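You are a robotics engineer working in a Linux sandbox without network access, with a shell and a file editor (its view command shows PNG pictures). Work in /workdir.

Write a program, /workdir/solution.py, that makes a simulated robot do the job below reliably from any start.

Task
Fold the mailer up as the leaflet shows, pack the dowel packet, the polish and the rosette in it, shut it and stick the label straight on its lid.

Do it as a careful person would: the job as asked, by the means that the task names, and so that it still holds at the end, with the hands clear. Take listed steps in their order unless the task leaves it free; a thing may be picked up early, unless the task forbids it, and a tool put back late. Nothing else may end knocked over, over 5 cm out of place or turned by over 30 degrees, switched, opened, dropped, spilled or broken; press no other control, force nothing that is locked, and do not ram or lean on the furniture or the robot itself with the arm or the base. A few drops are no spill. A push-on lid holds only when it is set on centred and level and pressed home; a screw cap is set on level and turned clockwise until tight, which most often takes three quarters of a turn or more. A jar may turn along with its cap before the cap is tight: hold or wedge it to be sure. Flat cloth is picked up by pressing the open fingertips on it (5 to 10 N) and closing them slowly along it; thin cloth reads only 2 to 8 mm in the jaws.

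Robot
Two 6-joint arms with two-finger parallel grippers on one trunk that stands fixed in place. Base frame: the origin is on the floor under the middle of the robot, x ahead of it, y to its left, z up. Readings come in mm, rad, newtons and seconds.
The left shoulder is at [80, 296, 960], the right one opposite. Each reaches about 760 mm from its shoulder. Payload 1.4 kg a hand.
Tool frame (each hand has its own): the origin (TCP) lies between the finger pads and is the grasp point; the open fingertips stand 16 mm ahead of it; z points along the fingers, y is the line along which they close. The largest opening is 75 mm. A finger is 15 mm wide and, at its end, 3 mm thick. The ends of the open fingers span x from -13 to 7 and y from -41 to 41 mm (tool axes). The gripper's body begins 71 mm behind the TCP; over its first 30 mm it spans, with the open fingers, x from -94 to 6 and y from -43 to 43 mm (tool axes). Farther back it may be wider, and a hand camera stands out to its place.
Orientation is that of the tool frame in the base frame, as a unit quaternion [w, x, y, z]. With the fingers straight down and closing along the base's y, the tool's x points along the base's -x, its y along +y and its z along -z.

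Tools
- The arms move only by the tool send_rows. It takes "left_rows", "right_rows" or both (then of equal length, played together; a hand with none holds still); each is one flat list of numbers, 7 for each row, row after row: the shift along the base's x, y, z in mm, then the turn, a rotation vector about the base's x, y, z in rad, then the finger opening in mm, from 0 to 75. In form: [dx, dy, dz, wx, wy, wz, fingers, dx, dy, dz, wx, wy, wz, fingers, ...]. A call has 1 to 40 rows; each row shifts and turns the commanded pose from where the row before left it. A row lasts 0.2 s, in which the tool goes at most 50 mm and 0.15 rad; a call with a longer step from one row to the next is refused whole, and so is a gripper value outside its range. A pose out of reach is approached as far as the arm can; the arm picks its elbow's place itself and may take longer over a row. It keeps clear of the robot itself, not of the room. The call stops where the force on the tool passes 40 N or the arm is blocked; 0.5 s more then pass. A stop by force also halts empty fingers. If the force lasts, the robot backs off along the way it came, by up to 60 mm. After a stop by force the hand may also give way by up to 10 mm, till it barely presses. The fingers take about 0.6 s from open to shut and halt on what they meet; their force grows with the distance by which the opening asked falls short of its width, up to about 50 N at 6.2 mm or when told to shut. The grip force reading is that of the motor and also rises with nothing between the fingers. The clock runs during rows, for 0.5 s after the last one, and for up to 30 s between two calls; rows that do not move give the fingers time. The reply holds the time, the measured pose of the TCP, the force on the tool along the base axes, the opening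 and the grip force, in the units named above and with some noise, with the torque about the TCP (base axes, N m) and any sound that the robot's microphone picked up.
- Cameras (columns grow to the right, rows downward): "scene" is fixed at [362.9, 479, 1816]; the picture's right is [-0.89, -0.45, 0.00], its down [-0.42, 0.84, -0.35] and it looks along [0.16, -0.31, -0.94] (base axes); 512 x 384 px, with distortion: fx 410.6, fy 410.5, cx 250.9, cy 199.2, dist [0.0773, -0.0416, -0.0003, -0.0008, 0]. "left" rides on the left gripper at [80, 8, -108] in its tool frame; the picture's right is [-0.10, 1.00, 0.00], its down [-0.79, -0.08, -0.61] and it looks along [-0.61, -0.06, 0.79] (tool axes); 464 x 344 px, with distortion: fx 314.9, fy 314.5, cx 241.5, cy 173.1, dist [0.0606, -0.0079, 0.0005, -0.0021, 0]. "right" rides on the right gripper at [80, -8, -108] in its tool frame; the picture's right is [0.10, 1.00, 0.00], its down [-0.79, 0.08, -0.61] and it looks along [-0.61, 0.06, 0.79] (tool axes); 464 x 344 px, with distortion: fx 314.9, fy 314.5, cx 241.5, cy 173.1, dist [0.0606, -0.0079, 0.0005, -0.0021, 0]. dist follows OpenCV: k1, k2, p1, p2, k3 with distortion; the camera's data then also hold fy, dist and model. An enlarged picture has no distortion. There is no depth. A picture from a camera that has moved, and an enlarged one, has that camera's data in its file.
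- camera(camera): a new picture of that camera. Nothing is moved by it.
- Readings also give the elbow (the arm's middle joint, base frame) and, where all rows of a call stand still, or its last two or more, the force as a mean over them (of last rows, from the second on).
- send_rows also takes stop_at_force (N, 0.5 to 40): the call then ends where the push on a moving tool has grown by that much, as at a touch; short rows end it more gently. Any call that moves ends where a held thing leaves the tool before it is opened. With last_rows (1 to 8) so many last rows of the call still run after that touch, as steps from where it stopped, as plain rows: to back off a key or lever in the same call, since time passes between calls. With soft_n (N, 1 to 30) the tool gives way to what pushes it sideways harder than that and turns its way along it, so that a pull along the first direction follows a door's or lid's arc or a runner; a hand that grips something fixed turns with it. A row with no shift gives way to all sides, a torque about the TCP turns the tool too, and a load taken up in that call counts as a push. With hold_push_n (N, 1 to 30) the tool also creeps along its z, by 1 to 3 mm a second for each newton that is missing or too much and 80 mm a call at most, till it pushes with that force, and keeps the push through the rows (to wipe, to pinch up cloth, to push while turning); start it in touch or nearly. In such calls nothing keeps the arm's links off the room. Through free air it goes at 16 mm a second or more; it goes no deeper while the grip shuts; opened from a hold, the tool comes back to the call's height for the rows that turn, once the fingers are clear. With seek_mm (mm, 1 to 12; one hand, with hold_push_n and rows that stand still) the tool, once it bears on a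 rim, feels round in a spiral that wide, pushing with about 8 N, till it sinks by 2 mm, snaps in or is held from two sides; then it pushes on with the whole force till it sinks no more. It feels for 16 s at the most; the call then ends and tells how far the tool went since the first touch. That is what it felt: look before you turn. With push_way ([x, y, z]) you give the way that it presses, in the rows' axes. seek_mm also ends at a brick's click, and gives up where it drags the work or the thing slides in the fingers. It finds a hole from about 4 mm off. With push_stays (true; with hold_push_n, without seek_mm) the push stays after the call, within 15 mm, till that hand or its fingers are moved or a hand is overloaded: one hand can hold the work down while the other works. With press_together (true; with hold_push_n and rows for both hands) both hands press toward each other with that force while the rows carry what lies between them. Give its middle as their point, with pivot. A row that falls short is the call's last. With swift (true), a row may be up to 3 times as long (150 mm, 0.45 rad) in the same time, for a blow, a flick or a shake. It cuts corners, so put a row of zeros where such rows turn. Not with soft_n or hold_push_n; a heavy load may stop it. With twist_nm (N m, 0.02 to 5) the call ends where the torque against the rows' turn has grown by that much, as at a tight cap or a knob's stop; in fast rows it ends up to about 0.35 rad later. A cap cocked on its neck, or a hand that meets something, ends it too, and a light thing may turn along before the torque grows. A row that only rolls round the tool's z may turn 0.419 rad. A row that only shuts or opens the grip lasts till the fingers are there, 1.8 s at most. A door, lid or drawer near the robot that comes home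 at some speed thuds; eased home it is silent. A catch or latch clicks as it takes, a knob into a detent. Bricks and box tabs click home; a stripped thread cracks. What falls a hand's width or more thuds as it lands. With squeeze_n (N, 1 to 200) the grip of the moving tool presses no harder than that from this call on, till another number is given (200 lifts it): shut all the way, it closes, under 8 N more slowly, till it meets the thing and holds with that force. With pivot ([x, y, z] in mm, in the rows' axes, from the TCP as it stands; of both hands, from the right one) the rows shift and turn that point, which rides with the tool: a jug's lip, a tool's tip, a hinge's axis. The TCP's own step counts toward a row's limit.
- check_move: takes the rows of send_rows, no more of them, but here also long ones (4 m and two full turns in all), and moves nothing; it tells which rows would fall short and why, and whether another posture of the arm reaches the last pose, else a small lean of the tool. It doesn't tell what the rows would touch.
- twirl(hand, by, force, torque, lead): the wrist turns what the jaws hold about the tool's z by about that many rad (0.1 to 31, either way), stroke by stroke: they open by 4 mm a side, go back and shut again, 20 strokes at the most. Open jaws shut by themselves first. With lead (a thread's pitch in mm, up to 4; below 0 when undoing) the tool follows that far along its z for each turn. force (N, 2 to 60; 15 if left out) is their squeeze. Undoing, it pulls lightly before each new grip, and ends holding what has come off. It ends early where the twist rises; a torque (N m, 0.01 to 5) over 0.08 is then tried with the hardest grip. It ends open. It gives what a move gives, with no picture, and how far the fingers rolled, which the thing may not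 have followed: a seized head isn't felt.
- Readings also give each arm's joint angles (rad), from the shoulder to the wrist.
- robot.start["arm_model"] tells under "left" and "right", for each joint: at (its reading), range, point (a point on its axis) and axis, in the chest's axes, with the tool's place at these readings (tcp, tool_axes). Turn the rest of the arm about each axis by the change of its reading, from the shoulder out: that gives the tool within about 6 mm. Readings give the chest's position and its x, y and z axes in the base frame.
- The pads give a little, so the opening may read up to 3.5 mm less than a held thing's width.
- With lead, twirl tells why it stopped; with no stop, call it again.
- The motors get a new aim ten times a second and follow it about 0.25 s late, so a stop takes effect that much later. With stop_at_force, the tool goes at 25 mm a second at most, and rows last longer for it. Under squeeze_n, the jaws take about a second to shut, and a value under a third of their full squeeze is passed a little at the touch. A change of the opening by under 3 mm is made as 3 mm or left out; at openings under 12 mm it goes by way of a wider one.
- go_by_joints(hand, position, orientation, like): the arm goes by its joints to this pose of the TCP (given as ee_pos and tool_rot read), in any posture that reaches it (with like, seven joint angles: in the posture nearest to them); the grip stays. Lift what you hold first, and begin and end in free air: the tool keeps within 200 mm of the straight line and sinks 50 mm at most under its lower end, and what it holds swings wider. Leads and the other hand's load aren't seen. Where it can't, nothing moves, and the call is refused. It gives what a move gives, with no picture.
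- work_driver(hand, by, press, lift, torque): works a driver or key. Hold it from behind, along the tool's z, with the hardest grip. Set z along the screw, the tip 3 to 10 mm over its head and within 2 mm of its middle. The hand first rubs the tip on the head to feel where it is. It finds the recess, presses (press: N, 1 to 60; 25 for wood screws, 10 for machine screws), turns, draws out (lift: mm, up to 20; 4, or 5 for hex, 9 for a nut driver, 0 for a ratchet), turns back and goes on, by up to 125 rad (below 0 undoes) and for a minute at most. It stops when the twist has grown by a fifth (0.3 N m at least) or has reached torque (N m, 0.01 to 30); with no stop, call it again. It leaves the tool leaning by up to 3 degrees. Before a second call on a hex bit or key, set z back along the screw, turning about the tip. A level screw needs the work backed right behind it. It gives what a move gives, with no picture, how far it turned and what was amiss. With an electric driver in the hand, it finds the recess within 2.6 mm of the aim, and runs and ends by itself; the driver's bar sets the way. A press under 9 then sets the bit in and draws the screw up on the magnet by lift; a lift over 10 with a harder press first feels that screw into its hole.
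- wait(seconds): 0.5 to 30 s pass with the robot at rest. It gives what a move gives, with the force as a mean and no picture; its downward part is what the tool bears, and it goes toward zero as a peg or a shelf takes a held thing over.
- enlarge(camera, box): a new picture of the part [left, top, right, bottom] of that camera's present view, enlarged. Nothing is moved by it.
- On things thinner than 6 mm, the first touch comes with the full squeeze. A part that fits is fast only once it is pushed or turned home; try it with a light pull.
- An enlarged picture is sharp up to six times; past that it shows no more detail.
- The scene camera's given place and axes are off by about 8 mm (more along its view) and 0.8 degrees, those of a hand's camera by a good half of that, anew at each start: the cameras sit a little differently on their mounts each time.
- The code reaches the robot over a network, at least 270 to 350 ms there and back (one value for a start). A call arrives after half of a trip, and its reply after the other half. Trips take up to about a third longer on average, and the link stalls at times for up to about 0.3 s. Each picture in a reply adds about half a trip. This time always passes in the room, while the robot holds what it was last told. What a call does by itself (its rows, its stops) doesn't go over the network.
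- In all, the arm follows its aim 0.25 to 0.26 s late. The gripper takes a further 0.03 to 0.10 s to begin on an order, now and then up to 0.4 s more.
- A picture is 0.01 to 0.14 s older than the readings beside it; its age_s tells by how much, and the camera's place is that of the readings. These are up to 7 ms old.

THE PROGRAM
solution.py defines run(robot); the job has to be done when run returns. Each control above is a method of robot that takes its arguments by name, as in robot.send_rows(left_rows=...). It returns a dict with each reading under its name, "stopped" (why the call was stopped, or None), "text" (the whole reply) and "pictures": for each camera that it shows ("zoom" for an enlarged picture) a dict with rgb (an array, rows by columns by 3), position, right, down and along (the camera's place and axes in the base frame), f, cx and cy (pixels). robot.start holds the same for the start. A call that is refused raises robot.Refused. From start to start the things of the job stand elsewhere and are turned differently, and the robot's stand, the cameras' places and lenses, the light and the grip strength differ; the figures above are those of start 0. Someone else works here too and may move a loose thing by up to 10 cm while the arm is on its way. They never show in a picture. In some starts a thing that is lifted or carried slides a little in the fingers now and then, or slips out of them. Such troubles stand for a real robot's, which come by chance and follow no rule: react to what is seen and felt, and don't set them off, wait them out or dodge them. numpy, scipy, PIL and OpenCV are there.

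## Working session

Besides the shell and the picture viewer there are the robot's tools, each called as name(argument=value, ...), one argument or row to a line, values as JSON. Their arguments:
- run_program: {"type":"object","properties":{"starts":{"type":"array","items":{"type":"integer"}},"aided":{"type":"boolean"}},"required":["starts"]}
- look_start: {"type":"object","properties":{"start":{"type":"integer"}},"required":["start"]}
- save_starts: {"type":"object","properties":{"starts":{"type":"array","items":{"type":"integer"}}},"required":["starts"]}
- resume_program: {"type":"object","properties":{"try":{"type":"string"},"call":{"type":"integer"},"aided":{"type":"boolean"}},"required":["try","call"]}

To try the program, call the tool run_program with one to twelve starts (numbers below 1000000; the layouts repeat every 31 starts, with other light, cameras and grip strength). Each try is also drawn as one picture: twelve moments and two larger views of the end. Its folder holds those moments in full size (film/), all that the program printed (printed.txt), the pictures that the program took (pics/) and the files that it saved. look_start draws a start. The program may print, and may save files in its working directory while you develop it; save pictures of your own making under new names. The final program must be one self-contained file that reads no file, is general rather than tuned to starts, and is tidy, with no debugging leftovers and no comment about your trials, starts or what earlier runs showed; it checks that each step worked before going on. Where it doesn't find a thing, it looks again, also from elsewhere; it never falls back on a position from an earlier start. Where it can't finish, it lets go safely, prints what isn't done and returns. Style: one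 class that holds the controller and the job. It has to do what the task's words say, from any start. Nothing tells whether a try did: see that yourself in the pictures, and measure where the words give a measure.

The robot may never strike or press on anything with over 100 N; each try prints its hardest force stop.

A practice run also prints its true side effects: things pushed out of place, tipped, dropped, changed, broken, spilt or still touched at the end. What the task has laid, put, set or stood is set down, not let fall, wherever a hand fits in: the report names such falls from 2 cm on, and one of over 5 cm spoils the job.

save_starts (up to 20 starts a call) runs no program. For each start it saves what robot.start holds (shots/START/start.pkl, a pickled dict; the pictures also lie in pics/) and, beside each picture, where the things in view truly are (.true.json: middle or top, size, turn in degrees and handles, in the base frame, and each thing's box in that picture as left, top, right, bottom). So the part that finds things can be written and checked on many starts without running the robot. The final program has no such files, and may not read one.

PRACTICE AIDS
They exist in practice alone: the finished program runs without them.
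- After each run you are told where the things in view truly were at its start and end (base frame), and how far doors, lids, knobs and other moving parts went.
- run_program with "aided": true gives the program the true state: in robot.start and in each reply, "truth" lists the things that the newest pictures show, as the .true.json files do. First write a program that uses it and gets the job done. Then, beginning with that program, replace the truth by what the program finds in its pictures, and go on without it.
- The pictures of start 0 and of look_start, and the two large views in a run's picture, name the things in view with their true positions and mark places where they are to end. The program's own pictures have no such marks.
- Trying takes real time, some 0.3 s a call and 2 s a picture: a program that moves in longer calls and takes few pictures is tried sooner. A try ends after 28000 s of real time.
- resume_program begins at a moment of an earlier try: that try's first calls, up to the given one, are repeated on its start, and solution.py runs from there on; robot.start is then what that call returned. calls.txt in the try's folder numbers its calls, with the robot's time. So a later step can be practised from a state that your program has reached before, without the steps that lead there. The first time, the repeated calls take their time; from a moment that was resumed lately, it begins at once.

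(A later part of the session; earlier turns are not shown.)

```bash
cd /workdir/dev; wc -l src/*.py; cat src/10_head.py
```

```text
   457 src/10_head.py
   373 src/20_arm.py
   250 src/30_vision.py
   147 src/40_find.py
   152 src/45_inspect.py
   251 src/50_plan.py
   348 src/60_fold.py
   315 src/70_do.py
   306 src/80_job.py
  2599 total
"""Fold a mailer from its flat blank, pack three things in it, shut it and label it.

Units are mm, N and degrees; joint angles are in rad. Poses are those of the true fingertips. The box's own frame
has its origin under the middle of the base, x to the right of the box, y toward the lid and z up.
"""
import re
from collections import Counter
from functools import partial
from itertools import product

import cv2
import numpy as np
from scipy.ndimage import distance_transform_edt, map_coordinates, uniform_filter1d
from scipy.optimize import least_squares
from scipy.sparse import csr_matrix
from scipy.sparse.csgraph import dijkstra
from scipy.spatial import cKDTree
from scipy.spatial.distance import cdist
from scipy.spatial.transform import Rotation

TABLE = 740.0
CARD = 3.0
X, Y, Z = np.eye(3)
MIDDLE = np.array([450.0, 150.0, TABLE])

SIDES = {"left": -1, "right": 1}
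OTHER = {"left": "right", "right": "left"}
JOINTS = [0, 1, 3, 4, 5, 6]
TIP = np.array([-1.0, 0.0, 16.0])
DOWN = np.diag([-1.0, 1.0, -1.0])
FRICTION = np.radians([0.36, 1.45, 0.95, 0.85, 0.9, 0.78])
# Spread of the commanded pose (shift, turn) and of the joints' friction: at first, and what each move adds.
DOUBT = np.r_[[3.0] * 3, [0.008] * 3, 0.25 * FRICTION]
DRIFT = np.r_[[0.25] * 3, [0.0004] * 3, 0.015 * FRICTION]
DEADBAND = np.radians([0.05, 0.05, 0.07, 0.1, 0.1, 0.3])
PLAY = np.radians([0.2, 0.08, 0.05, 0.06, 0.1, 0.09])
STIFFNESS = np.array([80e3, 80e3, 80e3, 11e3, 11e3, 11e3])
# Spread of an arm's errors: joint zeros, foot shift and tilt, camera shift and turn, sag, link lengths.
ARM_ERRORS = np.r_[0.015, 0.03, 0.03, 0.04, 0.04, 0.05, [10.0] * 3, 0.006, 0.012, 0.005, [4.5] * 3, [0.007] * 3,
                   0.002, 0.002, 0.01, [3.0] * 4]
ARM_USUAL = np.r_[np.zeros(10), -0.022, np.zeros(10), -5, 0, -2, -3]

# Balls that cover a hand, from the fingertips back: x, y, z from the tips, the finger they ride on, radius.
HAND = np.array([(x, s * y, z, s, r) for x, y, z, r in
                 [(0, 1, -5, 6), (-1, 2, -17, 7), (-13, 2, -20, 7), (-4, 5, -38, 10), (-24, 5, -40, 10),
                  (-7, 9, -60, 13), (-30, 9, -60, 13), (-50, 9, -66, 13),
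                  (-10, 12, -80, 15), (-44, 12, -80, 15), (-78, 12, -82, 15)] for s in (-1, 1)]
                + [(x, y, -101, 0, 17) for x in (-9, -44, -78) for y in (-40, -14, 14, 40)]
                + [(-44, 0, -140, 0, 36), (-44, 0, -182, 0, 38), (8, 0, -135, 0, 14), (35, 0, -133, 0, 13),
                   (58, 0, -130, 0, 13), (84, 0, -127, 0, 26)], float)
# Points along the four edges of a finger, from the tip of its pad.
FINGER = np.array([(x, y, -back) for back in np.arange(0, 56, 1.5)
                   for x in (7, -7 - 0.75 * back) for y in (0, np.interp(back, (0, 2, 28, 58), (1.5, 3, 7, 19)))])
# Balls along the links: link, part of its length, offset toward the wrist's motor, radius.
ARM = [(2, 1.0, 64, 44), (2, 0.5, 14, 44), (1, 1.0, 0, 46), (1, 0.8, 0, 42), (1, 0.6, 0, 46), (1, 0.4, 0, 52),
       (1, 0.2, 0, 54), (1, 0.0, 0, 56), (0, 0.6, 0, 60), (0, 0.25, 0, 60)]
RADII = np.r_[HAND[:, 4], [ball[3] for ball in ARM]]
UPPER_ARM = len(RADII) - 2
# How much nearer each ball may come to the card and the table while the fingers work on them.
TOUCH = np.r_[[60] * 6, [16] * 16, np.zeros(len(RADII) - 22)]

# The blank's right half: parent, a point on the hinge, the way out from the hinge, outline.
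HALF_BLANK = {
    "base": (None, (0, 0), (0, 1), [(0, -51.6), (93.2, -51.6), (93.2, 51.6), (0, 51.6)]),
    "front wall": ("base", (0, -51.6), (0, -1),
                   [(0, -93), (5.2, -94.4), (9.1, -98.2), (10.5, -103.8), (89.7, -103.8), (89.7, -51.6), (0, -51.6)]),
    "back wall": ("base", (0, 51.6), (0, 1), [(0, 51.6), (89.7, 51.6), (89.7, 104.6), (0, 104.6)]),
    "lid": ("back wall", (0, 104.6), (0, 1), [(0, 104.6), (81.5, 104.6), (81.5, 204), (0, 204)]),
    "tuck": ("lid", (0, 204), (0, 1),
             [(0, 204), (77, 204), (77, 229.5), (75.6, 237), (70.7, 245.3), (63, 250.2), (55, 251.7), (0, 251.7)]),
    "front ear": ("front wall", (89.7, -72), (1, 0),
                  [(89.7, -101.8), (111, -100.4), (135.5, -85.8), (135.5, -58.3), (131.5, -54), (89.7, -54)]),
    "back ear": ("back wall", (89.7, 72), (1, 0),
                 [(89.7, 54.7), (131.5, 54.7), (135.7, 58.5), (135.7, 86), (111, 100.6), (89.7, 102.3)]),
    "wing": ("lid", (81.5, 137), (1, 0), [(81.5, 107), (88.5, 108.3), (96.5, 112), (104.5, 118.5), (112, 127.5),
                                          (125.4, 149.5), (125.4, 182.5), (81.5, 197.5)]),
    "outer wall": ("base", (93.2, 0), (1, 0),
                   [(93.2, -51.6), (100, -52.6), (146.2, -52.6), (146.2, 52.4), (100, 52.4), (93.2, 51.6)]),
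    "wall top": ("outer wall", (146.2, 0), (1, 0), [(146.2, -48.8), (153.15, -48.4), (153.15, 48.4), (146.2, 48.8)]),
    "inner wall": ("wall top", (153.15, 0), (1, 0), [(153.15, -48.4), (202, -45.7), (202, -9), (204.4, -8),
                                                     (204.4, 8), (202, 9), (202, 45.7), (153.15, 48.4)]),
}
# For some panels: the last one in their row, the row's length, and how far out it is pushed once it stands upright.
ROWS = {"front wall": ("front wall", 52.2, 39), "back wall": ("tuck", 200.1, 80),
        "left outer wall": ("left inner wall", 108.8, 84), "right outer wall": ("right inner wall", 108.8, 84)}
LID_FLAPS = ("tuck", "left wing", "right wing")
SLOT = (83.6, 88.0, 10.7)
# A crease gives way at this moment for each mm of its length, and keeps a share of the angle beyond its give.
CREASE, KEEPS, GIVE = 0.75, 0.64, 14.0
CLAMP = 26.0
BALANCE = np.array([0.0, 52.0, 0.0])

# The things to pack: length, width (0 if round), height.
THINGS = {"dowel packet": (56, 36, 20), "polish": (45, 0, 18), "rosette": (42, 0, 18)}
SPOTS = {"dowel packet": (0, -15), "polish": (39, 22), "rosette": (-39, 22)}
LABEL = (60.0, 80.0)
# Where the label's middle goes, and how far it stands out from the fingertips that hold it.
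LABEL_SPOT = np.array([25.0, 2.0, 56.0])
OVERHANG = 66.0
FEEDER = (120.0, 118.0, 75.0)
# How an edge shows: against what is not card, against other card, or by the dashes of its cut flutes.
BARE, SHADE, FLUTES = range(3)
CELL = 4.0
GRID = np.stack(np.meshgrid(np.arange(120, 1000, CELL), np.arange(-680, 760, CELL), [TABLE], indexing="ij"), -1)[:, :, 0]


def vec(*a):
    return np.array(a, float)


def unit(v):
    return v / np.linalg.norm(v, axis=-1, keepdims=True)


def exp(v):
    return cv2.Rodrigues(np.asarray(v, float))[0]


def log(R):
    w = 0.5 * vec(R[2, 1] - R[1, 2], R[0, 2] - R[2, 0], R[1, 0] - R[0, 1])
    s, c = np.linalg.norm(w), 0.5 * (np.trace(R) - 1)
    if s < 1e-4:
        return w if c > 0 else cv2.Rodrigues(R)[0].ravel()
    return w * np.arctan2(s, c) / s


def turn(axis, degrees):
    return exp(np.asarray(axis) * np.radians(degrees))


def cos(degrees):
    return np.cos(np.radians(degrees))


def sin(degrees):
    return np.sin(np.radians(degrees))


def heading(v):
    return np.degrees(np.arctan2(v[1], v[0]))


def wrap(degrees, period=360):
    return (degrees + period / 2) % period - period / 2


def cross(a, b):
    return np.stack([a[..., 1] * b[..., 2] - a[..., 2] * b[..., 1], a[..., 2] * b[..., 0] - a[..., 0] * b[..., 2],
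                     a[..., 0] * b[..., 1] - a[..., 1] * b[..., 0]], -1)


def dot(a, b):
    return (a * b).sum(-1)


def tool_axes(along, across):
    """Axes of a hand whose fingers point one way and close as nearly as they can along another."""
    z = unit(np.asarray(along, float))
    y = unit(across - z * (z @ across))
    return np.array([cross(y, z), y, z]).T


def pusher(push, tilt, lean, flip):
    """Axes of a hand that closes along a level way; its tips tilt ahead along that way and lean to its left."""
    tilted = turn(cross(Z, push), -tilt)
    return tool_axes(tilted @ turn(push, lean) @ -Z, flip * tilted @ push)


def grip_pose(foot, heading, lean):
    """Where the fingertips are, and the hand's axes, when it grips a thing that stands at a place."""
    R = turn(Z, heading) @ pusher(X, 0, lean, -1)
    return foot + 13 * Z + 6 * R[:, 2], R


def leaning(rng, most, count):
    """Random axes of a hand that points down or leans by up to so much."""
    angles = rng.uniform((0, 0, -180), (360, most, 180), (count, 3))
    return Rotation.from_euler("ZYZ", angles, degrees=True).as_matrix() @ DOWN


def reaching(foot, tips):
    """Axes of a hand that leans out from its arm's foot as suits the reach to these places."""
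    out = (tips - foot)[..., :2]
    tilt = np.interp(np.linalg.norm(out, axis=-1), (250, 450, 680), (0, -22, -52))
    return Rotation.from_euler("ZY", np.stack([heading(out.T), tilt], -1), degrees=True).as_matrix() @ DOWN


def levers(tcp, R, points, axes):
    """How far the hand's weight hangs out from the shoulder, the elbow and the wrist."""
    return cross(tcp + R @ vec(-40, 0, -120) - points[1:4], axes[1:4])[:, 2]


def line(a, b, step):
    """Postures along the straight way from one to another."""
    n = int(np.abs((b - a) * [1.3, 1.3, 1.1, 0.8, 0.8, 0.6]).max() / step) + 1
    return a + (b - a) * (np.arange(n)[:, None] + 1) / n


def camera_axes(pic):
    u, _, vt = np.linalg.svd(np.array([pic["right"], pic["down"], pic["along"]], float).T)
    return u @ vt


def pixel(d, pic):
    """Pixels of points given in the camera's own axes."""
    z = np.maximum(d[..., 2], 1.0)
    x, y = d[..., 0] / z, d[..., 1] / z
    k = pic.get("dist", np.zeros(5))
    r2 = np.minimum(x * x + y * y, 2.0)
    m = 1 + k[0] * r2 + k[1] * r2 * r2
    return np.stack([pic["f"] * (x * m + 2 * k[2] * x * y + k[3] * (r2 + 2 * x * x)) + pic["cx"],
                     pic.get("fy", pic["f"]) * (y * m + k[2] * (r2 + 2 * y * y) + 2 * k[3] * x * y) + pic["cy"]], -1)


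def project(points, pic):
    return pixel((points - pic["at"]) @ pic["R"], pic)


def rays(uv, pic):
    """Unit rays through pixels, in the base frame."""
    d = np.zeros(np.shape(uv)[:-1] + (3,)) + Z
    for _ in range(4):
        d[..., :2] += (uv - pixel(d, pic)) / pic["f"]
    return unit(d) @ pic["R"].T


def sample(image, uv, outside=0.0):
    return map_coordinates(image, np.moveaxis(uv[..., ::-1], -1, 0), order=1, cval=outside)


def on_plane(uv, pic, z):
    """Where the rays through pixels meet a level plane."""
    d = rays(np.asarray(uv, float), pic)
    return pic["at"] + d * ((z - pic["at"][2]) / np.minimum(d[..., 2], -1e-3))[..., None]


def blobs(mask):
    """Outlines of the separate parts of a mask."""
    found = cv2.findContours(mask.astype(np.uint8), cv2.RETR_EXTERNAL, cv2.CHAIN_APPROX_NONE)[0]
    return [contour[:, 0] for contour in found if len(contour) > 12]


def filled(shape, polygon):
    return cv2.fillPoly(np.zeros(shape, np.uint8), [np.round(polygon).astype(np.int32)], 1) > 0


def hull(points):
    return cv2.convexHull(np.asarray(points, np.float32))[:, 0]


def block(middle, size, yaw=0.0):
    """Points through a box, or a disc if it has no width, that stands at a place on the table."""
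    length, width, height = size
    if width:
        plan = np.array(list(product(*(np.linspace(-a / 2, a / 2, int(a / 10) + 2) for a in (length, width)))))
    else:
        plan = np.array([(r * cos(a), r * sin(a)) for r in (length / 5, length / 2) for a in range(0, 360, 20)])
    points = [np.c_[plan, np.full(len(plan), z)] for z in np.linspace(0, height, int(height / 12) + 2)]
    return np.concatenate(points) @ turn(Z, yaw).T + vec(middle[0], middle[1], TABLE)


def disc(radius):
    return cv2.getStructuringElement(cv2.MORPH_ELLIPSE, (2 * radius + 1,) * 2)


def blank_panels():
    """Each panel's hinge, its map (4 pixels a mm), and points over its face and along its rim."""
    panels = {}
    for part, (parent, hinge, way, outline) in HALF_BLANK.items():
        outline = np.array(outline, float)
        if way[0] == 0:
            layouts = [(part, parent, 1, np.r_[outline, outline[::-1] * [-1, 1]])]
        else:
            layouts = [(f"{side} {part}", parent if parent in panels else f"{side} {parent}", s, outline[::s] * [s, 1])
                       for side, s in SIDES.items()]
        for name, mother, s, polygon in layouts:
            polygon = polygon[(polygon[:, 0] != 0) | (part == "front wall") & (polygon[:, 1] < -60)]
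            loops = [polygon] + [vec((a, -SLOT[2]), (a, SLOT[2]), (b, SLOT[2]), (b, -SLOT[2]))
                                 for a, b in (SLOT[:2], (-SLOT[1], -SLOT[0])) if part == "base"]
            rim, normals = [], []
            for loop in loops:
                for a, b in zip(loop, np.roll(loop, -1, 0)):
                    length = np.linalg.norm(b - a)
                    count = int((length - 1) / 4)
                    for u in (np.arange(count) + 0.5) / max(count, 1):
                        rim.append([*(a + (b - a) * (1.5 + u * (length - 3)) / length), CARD / 2])
                        normals.append([(b - a)[1] / length, (a - b)[0] / length, 0])
            corner = polygon.min(0) - 1
            image = np.zeros((4 * (np.ptp(polygon, axis=0) + 2)).astype(int)[::-1], np.uint8)
            cv2.fillPoly(image, [np.round(4 * (loop - corner)).astype(np.int32) for loop in loops], 1)
            face = np.argwhere(image[14::28, 14::28])[:, ::-1] * 7 + 3.5 + corner
            out = vec(s * way[0], way[1], 0)
            panels[name] = dict(parent=mother, hinge=vec(s * hinge[0], hinge[1], CARD / 2), out=out, axis=cross(out, Z),
                                corner=corner, map=image, rim=np.array(rim), normals=np.array(normals),
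                                points=np.r_[rim, np.c_[face, np.full(len(face), CARD / 2)]],
                                chain=[name] + (panels[mother]["chain"] if mother else []))
            reach = (polygon - panels[name]["hinge"][:2]) @ out[:2]
            panels[name]["moment"] = CREASE * np.ptp(polygon[reach < 1] @ cross(out, Z)[:2])
    return panels


def over(name, points):
    """Which points, given in the flat blank's frame, lie over or under a panel."""
    panel = PANELS[name]
    size = np.array(panel["map"].shape[::-1])
    u, v = np.clip(4 * (points[:, :2] - panel["corner"]) + 0.5, 0, size - 1).astype(int).T
    return panel["map"][v, u] > 0


PANELS = blank_panels()
NAMES = list(PANELS)
# All points along the panels' rims: their panels, their ways out, and which lie on a cut, not on a crease.
RIM, OUTWARD = (np.concatenate([PANELS[name][key] for name in NAMES]) for key in ("rim", "normals"))
OWNER = np.repeat(np.arange(len(NAMES)), [len(PANELS[name]["rim"]) for name in NAMES])
CUT = ~np.any([over(name, RIM + 0.7 * OUTWARD) for name in NAMES], 0)
# The panel of each of the card's points.
SOURCE = np.repeat(np.arange(len(NAMES)), [len(PANELS[name]["points"]) for name in NAMES])
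# For each crease, the panels that it carries.
RIDES = {name: np.array([name in PANELS[other]["chain"] for other in NAMES]) for name in NAMES}


def panel_frames(angles):
    """For each panel, the turn and shift that take it from the flat blank to its folded place."""
    frames = {"base": (np.eye(3), np.zeros(3))}
    for name in NAMES[1:]:
        panel = PANELS[name]
        R, t = frames[panel["parent"]]
        folded = R @ turn(panel["axis"], angles[name])
        frames[name] = folded, t + (R - folded) @ panel["hinge"]
    return frames


def card_points(angles):
    return np.concatenate([PANELS[name]["points"] @ R.T + t for name, (R, t) in panel_frames(angles).items()])


def placed(angles, name, point):
    """Where a point of a panel, given in the flat blank's frame, has got to."""
    R, t = panel_frames(angles)[name]
    return R @ point + t


def touching(angles, name, point, R, lead):
    """Where a pad's tip is when its finger touches a panel's face near a point on it, and the way that it pushes.

    The finger is the one on the side of the tool's y given by lead; with lead 0 the fingers are shut."""
    (axes, shift), face = panel_frames(angles)[name], -1 if point[2] else 1
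    finger = np.concatenate([FINGER * [1, side, 1] for side in ([lead] if lead else [1, -1])]) @ R.T @ axes
    depth = (face * finger[over(name, finger + point), 2]).max(initial=0)
    return axes @ (point - face * depth * Z) + shift, face * axes[:, 2]


def sole(R, opening=0.0):
    """How far the fingers' lowest corner lies below the middle of their tips, for one or many sets of axes."""
    return -(np.concatenate([FINGER * [1, s, 1] + s * opening / 2 * Y for s in (1, -1)]) @ R[..., 2, :].T).min(0)


def finger_gap(card, tips, Rs, openings):
    """How near the fingers come to a tree of the card's points, up to 7 mm, in one or many poses."""
    local = np.concatenate([FINGER * [1, s, 1] + np.multiply.outer(openings, [s * Y / 2]) for s in (1, -1)], -2)
    return card.query(tips[..., None, :] + local @ Rs.swapaxes(-1, -2), distance_upper_bound=7)[0].min(-1, initial=7)


def limited(v, most):
    return v * min(1, most / (np.linalg.norm(v) + 1e-9))


def span(rest):
    """How far a crease that rests at an angle bends on before it gives way."""
    return max(rest, 0) * (1 / KEEPS - 1) + GIVE


def spring(name, rest, angle):
    """The moment with which a crease resists at an angle."""
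    return PANELS[name]["moment"] * np.clip((angle - rest) / span(rest), 0.02, 1)


def sprung(angle):
    """The angle to which a crease springs back from this one."""
    return KEEPS * (angle - GIVE)


def bowed(angles, names, point, push):
    """The angles of the creases between a push on a point and the crease that it works on."""
    panels = {name: PANELS[name] for name in names}
    return {name: angles[name] + span(angles[name]) * min(push * (point - p["hinge"]) @ p["out"] / p["moment"], 1)
            for name, p in panels.items()}


def needed_press(holds, tips, forces):
    """How hard each of some points must be held down, for the mailer neither to slide nor to tip under these pushes."""
    twist = np.abs(cross(tips - holds[:, None], forces)[..., 2]) / np.where(np.abs(holds[:, :1]) < 93.2, 90, 45)
    press = (forces[:, 2] + (np.linalg.norm(forces[:, :2], axis=1) + twist) / 0.55).max(1)
    for way, edge in ((X, 93.2), (-X, 93.2), (Y, 51.6), (-Y, 51.6)):
        tipping = (forces[:, 2] * (edge - tips @ way) + forces @ way * tips[:, 2]).max()
        lever = edge - holds @ way
        hinged = tipping + forces[:, 2].max() * 60 * (lever < -53) - 65
        press = np.maximum(press, np.where(lever > 0, (tipping - 50) / np.maximum(lever, 1), hinged))
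    return press


def side_wall(side, outer, bend):
    """A side wall's three angles, from the first and the sum of the other two."""
    top = np.interp(bend, (0, 75, 180), (0, 72, 86))
    return {f"{side} outer wall": outer, f"{side} wall top": top, f"{side} inner wall": bend - top}


def bend_of(angles, side):
    return angles[f"{side} wall top"] + angles[f"{side} inner wall"]


def row_and_ears(side):
    return [f"{side} {part}" for part in ("outer wall", "back ear", "front ear")]


def locked(angles, side):
    return angles[f"{side} outer wall"] > 80 and bend_of(angles, side) > 160


def pushed_back(angles):
    """The folds with an open lid as far back as a hand that reaches under it may push it."""
    return {**angles, "lid": 23} if 23 < angles["lid"] < 50 else angles


def stop(tip, R, opening=0.0, folds=None, force=0 * Z):
    """A pose on a hand's way in the box's frame, with the folds that have changed by then and the push it takes."""
    return dict(tip=tip, R=R, opening=opening, folds=folds or {}, force=force)


def shifted(way, shift):
    return [{**s, "tip": s["tip"] + shift} for s in way]


def fold(name, lay_out, action, *outcomes):
    """A step of the folding: its name, what lays out its work, its action, and the angles that should or may come of it."""
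    return name, lay_out, action, outcomes


def cast(origin, directions, frames):
    """The panel that each ray meets first (-1 for none), and how far off."""
    first, distance = np.full(len(directions), -1), np.full(len(directions), 1e5)
    for name, (R, t) in frames.items():
        o, d = (origin - t) @ R, directions @ R
        far = ((CARD if o[2] > CARD / 2 else 0) - o[2]) / np.where(d[:, 2] == 0, 1e-9, d[:, 2])
        hit = over(name, o + far[:, None] * d) & (far > 0) & (far < distance)
        first[hit], distance[hit] = NAMES.index(name), far[hit]
    return first, distance


def box_frame(place):
    return turn(Z, place[2]), vec(place[0], place[1], TABLE)


class Failure(Exception):
    """A step that could not be done."""
```

```bash
cd /workdir/dev; cat src/80_job.py
```

```text
    # ---------------------------------------------------------------- the job

    def look_round(self):
        """Find the things that are still to be packed, and all else that is in the way."""
        self.park(*SIDES)
        pic = self.look()
        if self.label is None:
            self.note_label(self.find_label(pic))
        self.things.update({name: thing for name, thing in self.find_things(pic).items() if name not in self.packed})
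        self.find_clutter(pic)

    def get_ready(self):
        """Find all things, and calibrate both arms and all cameras on the flat blank."""
        self.park(*SIDES)
        self.sightings, self.fix = [], {hand: ARM_USUAL.copy() for hand in SIDES}
        self.place = self.find_blank(self.look())
        if self.place is None:
            raise Failure("the blank cannot be found")
        M, origin = box_frame(self.place)
        pic = self.zoom(origin + M @ BALANCE, 640)
        self.place = self.fit_edges([pic], (20, 14, 9, 6, 3, 2), (15, 5))["place"]
        self.note("sight", self.sight(pic), self.place)
        self.find_table(self.look())
        self.look_round()
        for hand in SIDES:
            self.survey(hand)
            self.park(hand)
            self.check_unmoved()
        self.label = None
        self.find_table(self.look())
        self.look_round()
        self.check()

    def next_folds(self, angles, best):
        """The folds that may come next: their names, their works, their actions, and what should or may come of them."""
        def end_height(name):
            face, reach, _ = ROWS[name]
            return placed(angles, face, (PANELS[name]["hinge"] + reach * PANELS[name]["out"]) * [1, 1, 0])[2]

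        def swing(name, top):
            return fold(f"raise the {name}", partial(self.swing_work, angles, name, top), self.swing, {name: sprung(top)})

        def side_fold(side):
            outer, bend = f"{side} outer wall", bend_of(angles, side)
            if bend >= 55:
                return fold(f"roll the {outer}", partial(self.roll_work, angles, side), self.roll,
                            side_wall(side, 89, 179), side_wall(side, 48, 115))
            if end_height(outer) < 7 and angles[outer] < 45:
                return fold(f"lift the {outer}", partial(self.scoop_work, angles, outer), self.scoop, {outer: 12})
            return fold(f"crease the {outer}", partial(self.crease_work, angles, side), self.crease,
                        side_wall(side, 18, 73), side_wall(side, 48, 20))

        if end_height("front wall") < 5.5:
            return [fold("lift the front wall", partial(self.notch_work, angles), self.lift_by_notch, {"front wall": 15})]
        if best["front wall"] < 33:
            return [swing("front wall", 88)]
        if end_height("back wall") < 8:
            return [fold("lift the lid", partial(self.scoop_work, angles, "back wall"), self.scoop, {"back wall": 0, "lid": 7})]
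        if best["back wall"] < 82:
            return [swing("back wall", 158)]
        if best["front wall"] < 81:
            return [swing("front wall", 166)]
        sides = [side for side in SIDES if not locked(angles, side)]
        ears = [fold(f"turn in the {ear}", partial(self.ear_work, angles, ear), self.swing, {ear: 92, PANELS[ear]["parent"]: 68})
                for ear in (f"{side} {end} ear" for side in sides for end in ("back", "front")) if angles[ear] < 72]
        walls = [fold(name, partial(self.upright_work, angles, wall), self.swing, {wall: 82})
                 for wall, least in (("back wall", 73), ("front wall", 76)) for name in [f"set the {wall} upright"]
                 if angles[wall] < least - 2 * self.tries[name] and len(sides) == 2]
        straight = [side for side in sides if bend_of(angles, side) < 55]
        failed = sum(self.tries[f"crease the {side} outer wall"] for side in straight)
        if straight and angles["back wall"] > self.upright(angles) + max(2.5 - 3 * failed, 0) + 2 * self.tries["lean the lid back"]:
            walls.append(fold("lean the lid back", partial(self.lean_work, angles), self.swing,
                              {"back wall": self.upright(angles) - 2}))
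        return ears or walls or [side_fold(side) for side in straight or sides]

    def next_flaps(self, angles, best):
        """The folds that may come next on the lid. Only the spring of its tuck holds it shut, so that is bent sparingly."""
        lowered, home = angles["lid"] + angles["back wall"] - 90, {"lid": 90, "tuck": 90, "back wall": 90}
        if lowered > 86 - self.tries["press the lid home"]:
            return []
        if lowered > 60:
            return [fold("press the lid home", partial(self.home_work, angles), self.swing, home)]
        if angles["tuck"] < 56 - 2 * self.tries["fold the tuck"] and min(angles[wing] for wing in LID_FLAPS[1:]) < 30:
            top = 122 + 4 * self.tries["fold the tuck"]
            return [fold("fold the tuck", partial(self.tuck_work, angles, top), self.sweep, {"tuck": 64})]
        wings = [fold(f"fold the {wing}", partial(self.wing_work, angles, wing), self.sweep, {wing: 92})
                 for wing in LID_FLAPS[1:] if angles[wing] < 84 - 2 * self.tries[f"fold the {wing}"]]
        return wings or [fold("put the tuck in", partial(self.enter_work, angles), self.enter, home, {"lid": 33, "tuck": 62})]

    def relocate(self, works):
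        """Slide the mailer to where the first of these pieces of work can be done, and as many more as can be."""
        self.tries["slide"] += 1
        self.look_round()
        places, costs, first_leg = self.routes()
        best = self.best_place(works, places, costs)
        if best is None:
            raise Failure("there is no place at which the hands reach the mailer")
        target = places[best]
        for _ in range(6):
            offsets = np.c_[places[:, :2] - target[:2], 3 * wrap(places[:, 2] - target[2])]
            leg = first_leg(np.linalg.norm(offsets, axis=1).argmin())
            self.note("target", target, leg and (leg[0], len(leg[2]), leg[2][-1]))
            if leg is None:
                return
            self.slide(*leg)
            self.check()
            if np.linalg.norm(np.r_[self.place[:2] - target[:2], 3 * wrap(self.place[2] - target[2])]) < 30:
                return
            places, costs, first_leg = self.routes()

    def outlook(self, next_folds, count=6):
        """The works of the folds ahead, if each comes out as it should."""
        angles, best, works = self.angles, self.best, []
        while len(works) < count and (folds := next_folds(angles, best)):
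            works.append(folds[0][1]())
            angles = {**angles, **folds[0][3][0]}
            best = {name: max(best[name], angle) for name, angle in angles.items()}
        return works

    def fold_once(self, next_folds):
        """Make one of the next folds, or slide the mailer to where that can be done; tells whether any was left."""
        self.best = {name: max(self.best[name], angle) for name, angle in self.angles.items()}
        folds = next_folds(self.angles, self.best)
        for name, lay_out, action, outcomes in folds:
            work = lay_out()
            work["cost"] += min(self.tries[name], 2) * self.rng.uniform(-2, 2, len(work["cost"]))
            plan = self.choose(work, self.place)
            self.note("fold", name, plan and plan["score"])
            if plan and plan["score"] > -12 - 10 * self.tries["slide"]:
                self.begin(name)
                self.carry_out(plan, action)
                self.mark("done")
                self.check(*outcomes)
                self.mark(name)
                return True
        if folds:
            self.relocate(self.outlook(next_folds))
            self.mark("relocated")
        return bool(folds)

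    def shut_once(self):
        """With its tuck folded the mailer is hard to slide, so it first goes to where the whole lid can be worked on."""
        if not self.tries["fold the tuck"] and not self.tries["slide"]:
            works = self.outlook(self.next_flaps)
            if not all((plan := self.choose(work, self.place)) and plan["score"] > 4 for work in works):
                self.relocate(works)
                self.mark("relocated")
        return self.fold_once(self.next_flaps)

    def begin(self, name):
        """Count a try at something, and give up what never comes out right."""
        self.tries[name] += 1
        self.tries["slide"] = 0
        if self.tries[name] > 9:
            raise Failure(f"it does not work to {name}")

    def search(self, hand, find, near):
        """What a function finds in a hand's pictures: first where it is thought to be, then all over the table."""
        spots = [vec(self.edge + x, y, TABLE) for x, y in ((120, -330), (320, -330), (320, -110), (120, -110), (220, 110))]
        for spot in spots if near is None else [near, near, *spots]:
            q, _, Rs = self.views(hand, spot, 15, (220, 320))
            if len(q):
                self.travel(hand, q[np.argmin(4 * Rs[:, 2, 2] + np.abs(q - self.aim[hand]).max(1))], 75)
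                if found := find(self.look(hand)):
                    return found
        return None

    def locate(self, name):
        """Find a thing on the table from above, and then more exactly with the right hand's camera; tells whether it is there."""
        self.look_round()
        self.note("from above", name, name in self.things and (self.things[name]["middle"].round(1), self.things[name]["yaw"], self.things[name]["match"]))
        found = self.search("right", lambda pic: self.find_things(pic).get(name), self.things.get(name, {}).get("middle"))
        self.note("from near", name, found and (found["middle"].round(1), found["yaw"], found["match"]), self.truth.get(name))
        if found:
            self.things[name] = found
            self.map_room()
        return bool(found)

    def pack(self, name):
        """One try at packing a thing; tells whether it is still to be packed."""
        if name in self.packed:
            return False
        if not self.locate(name):
            raise Failure(f"the {name} cannot be found")
        work = self.pack_work(self.angles, name)
        plan = self.choose(work, self.place)
        self.note("pack", name, plan and (plan["score"], plan["settings"]))
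        if plan is None:
            self.relocate([work] + [self.pack_work(self.angles, other) for other in self.things if other != name])
            self.mark("relocated")
            return True
        self.begin(f"pack the {name}")
        grip = plan["settings"][5]
        if self.fetch(name, grip):
            thing = self.things.pop(name)
            self.map_room()
            try:
                self.set_down(name, plan)
            finally:
                if name not in self.packed and self.holding(name):
                    self.put_back(thing, grip)
            self.check()
            self.mark("packed")
        return name not in self.packed

    def take_label(self):
        """One try at taking the label off its feeder, once the lid is within reach; tells whether it is still there."""
        self.look_round()
        if self.label:
            self.note_label(self.find_label(self.zoom(self.label[0], 330)))
        else:
            self.note_label(self.search("right", self.find_label, None))
        if not self.label:
            raise Failure("the label cannot be found")
        work = self.label_work(self.angles, *self.label_grips())
        plan = self.choose(work, self.place)
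        if plan is None:
            self.relocate([work, self.dab_work(self.angles, LABEL_SPOT)])
            return True
        hand, grip = plan["hand"], plan["settings"][2]
        self.note("label", hand, plan["settings"], plan["score"], self.label, self.truth.get("label"))
        self.begin("take the label")
        self.note_label(self.search(hand, self.find_label, self.label[0]))
        self.note("near", self.label)
        if self.peel(hand, grip):
            self.carried = {hand: grip}
        return not self.carried

    def lay_label(self):
        """One try at laying the label on the lid; tells whether it is still held."""
        if not self.carried:
            return False
        (hand, grip), = self.carried.items()
        work = self.label_work(self.angles, hand, [(0, grip)])
        plan = self.choose(work, self.place)
        if plan is None:
            self.relocate([work])
        else:
            self.lay(hand, *plan["settings"][1:])
        return bool(self.carried)

    def label_on_lid(self):
        """The label's middle in the box's frame, and how far it is from straight."""
        self.check()
        M, origin = box_frame(self.place)
        found = self.find_label(self.zoom(origin + M @ LABEL_SPOT, 330), LABEL_SPOT[2])
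        found = found or self.search("right", partial(self.find_label, height=LABEL_SPOT[2]), origin + M @ LABEL_SPOT)
        self.note("on lid", found and ((found[0] - origin) @ M, wrap(found[1] - self.place[2], 90)), self.truth.get("label"))
        if not found or (np.abs((found[0] - origin) @ M)[:2] > (70, 25)).any():
            raise Failure("the label is not on the lid")
        return (found[0] - origin) @ M, wrap(found[1] - self.place[2], 90)

    def press_label(self):
        """One try at pressing the label on; tells whether that is still to be done."""
        work = self.dab_work(self.angles, self.label_on_lid()[0])
        plan = self.choose(work, self.place)
        if plan is None:
            self.relocate([work])
            return True
        self.carry_out(plan, self.dab)
        if abs(skew := self.label_on_lid()[1]) > 5:
            print(f"Not done: the label sits {abs(skew):.0f} degrees askew.")
        return False

    def persist(self, step):
        """Repeat a step while something is left of it; after a failure, take stock and try again."""
        failure, failures = None, 0
        while failures < 6:
            try:
                if failure and step != self.get_ready:
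                    self.check()
                if self.tries["slide"] > 6:
                    raise Failure("the mailer cannot be slid to where the hands reach it")
                if not step():
                    return
                failure = None
            except Failure as error:
                failure, failures = error, failures + 1
                self.note("FAILURE", error, self.where(error))
        raise failure

    def steps(self):
        return {"find the blank": self.get_ready, "fold up the tray": partial(self.fold_once, self.next_folds),
                **{f"pack the {name}": partial(self.pack, name) for name in THINGS},
                "shut the mailer": self.shut_once, "take the label": self.take_label,
                "lay it on the lid": self.lay_label, "press it on": self.press_label}

    def run(self):
        steps = self.steps()
        try:
            for name in list(steps):
                self.persist(steps[name])
                del steps[name]
                self.mark("STEP " + name)
        except Failure as failure:
            print(f"Not done: {', '.join(steps)}, because {failure}.")
        for hand in self.away[::-1]:
            try:
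                self.park(hand)
            except Failure as failure:
                print(f"Not done: clear the {hand} hand away, because {failure}.")


def run(robot):
    MailerJob(robot).run()
```

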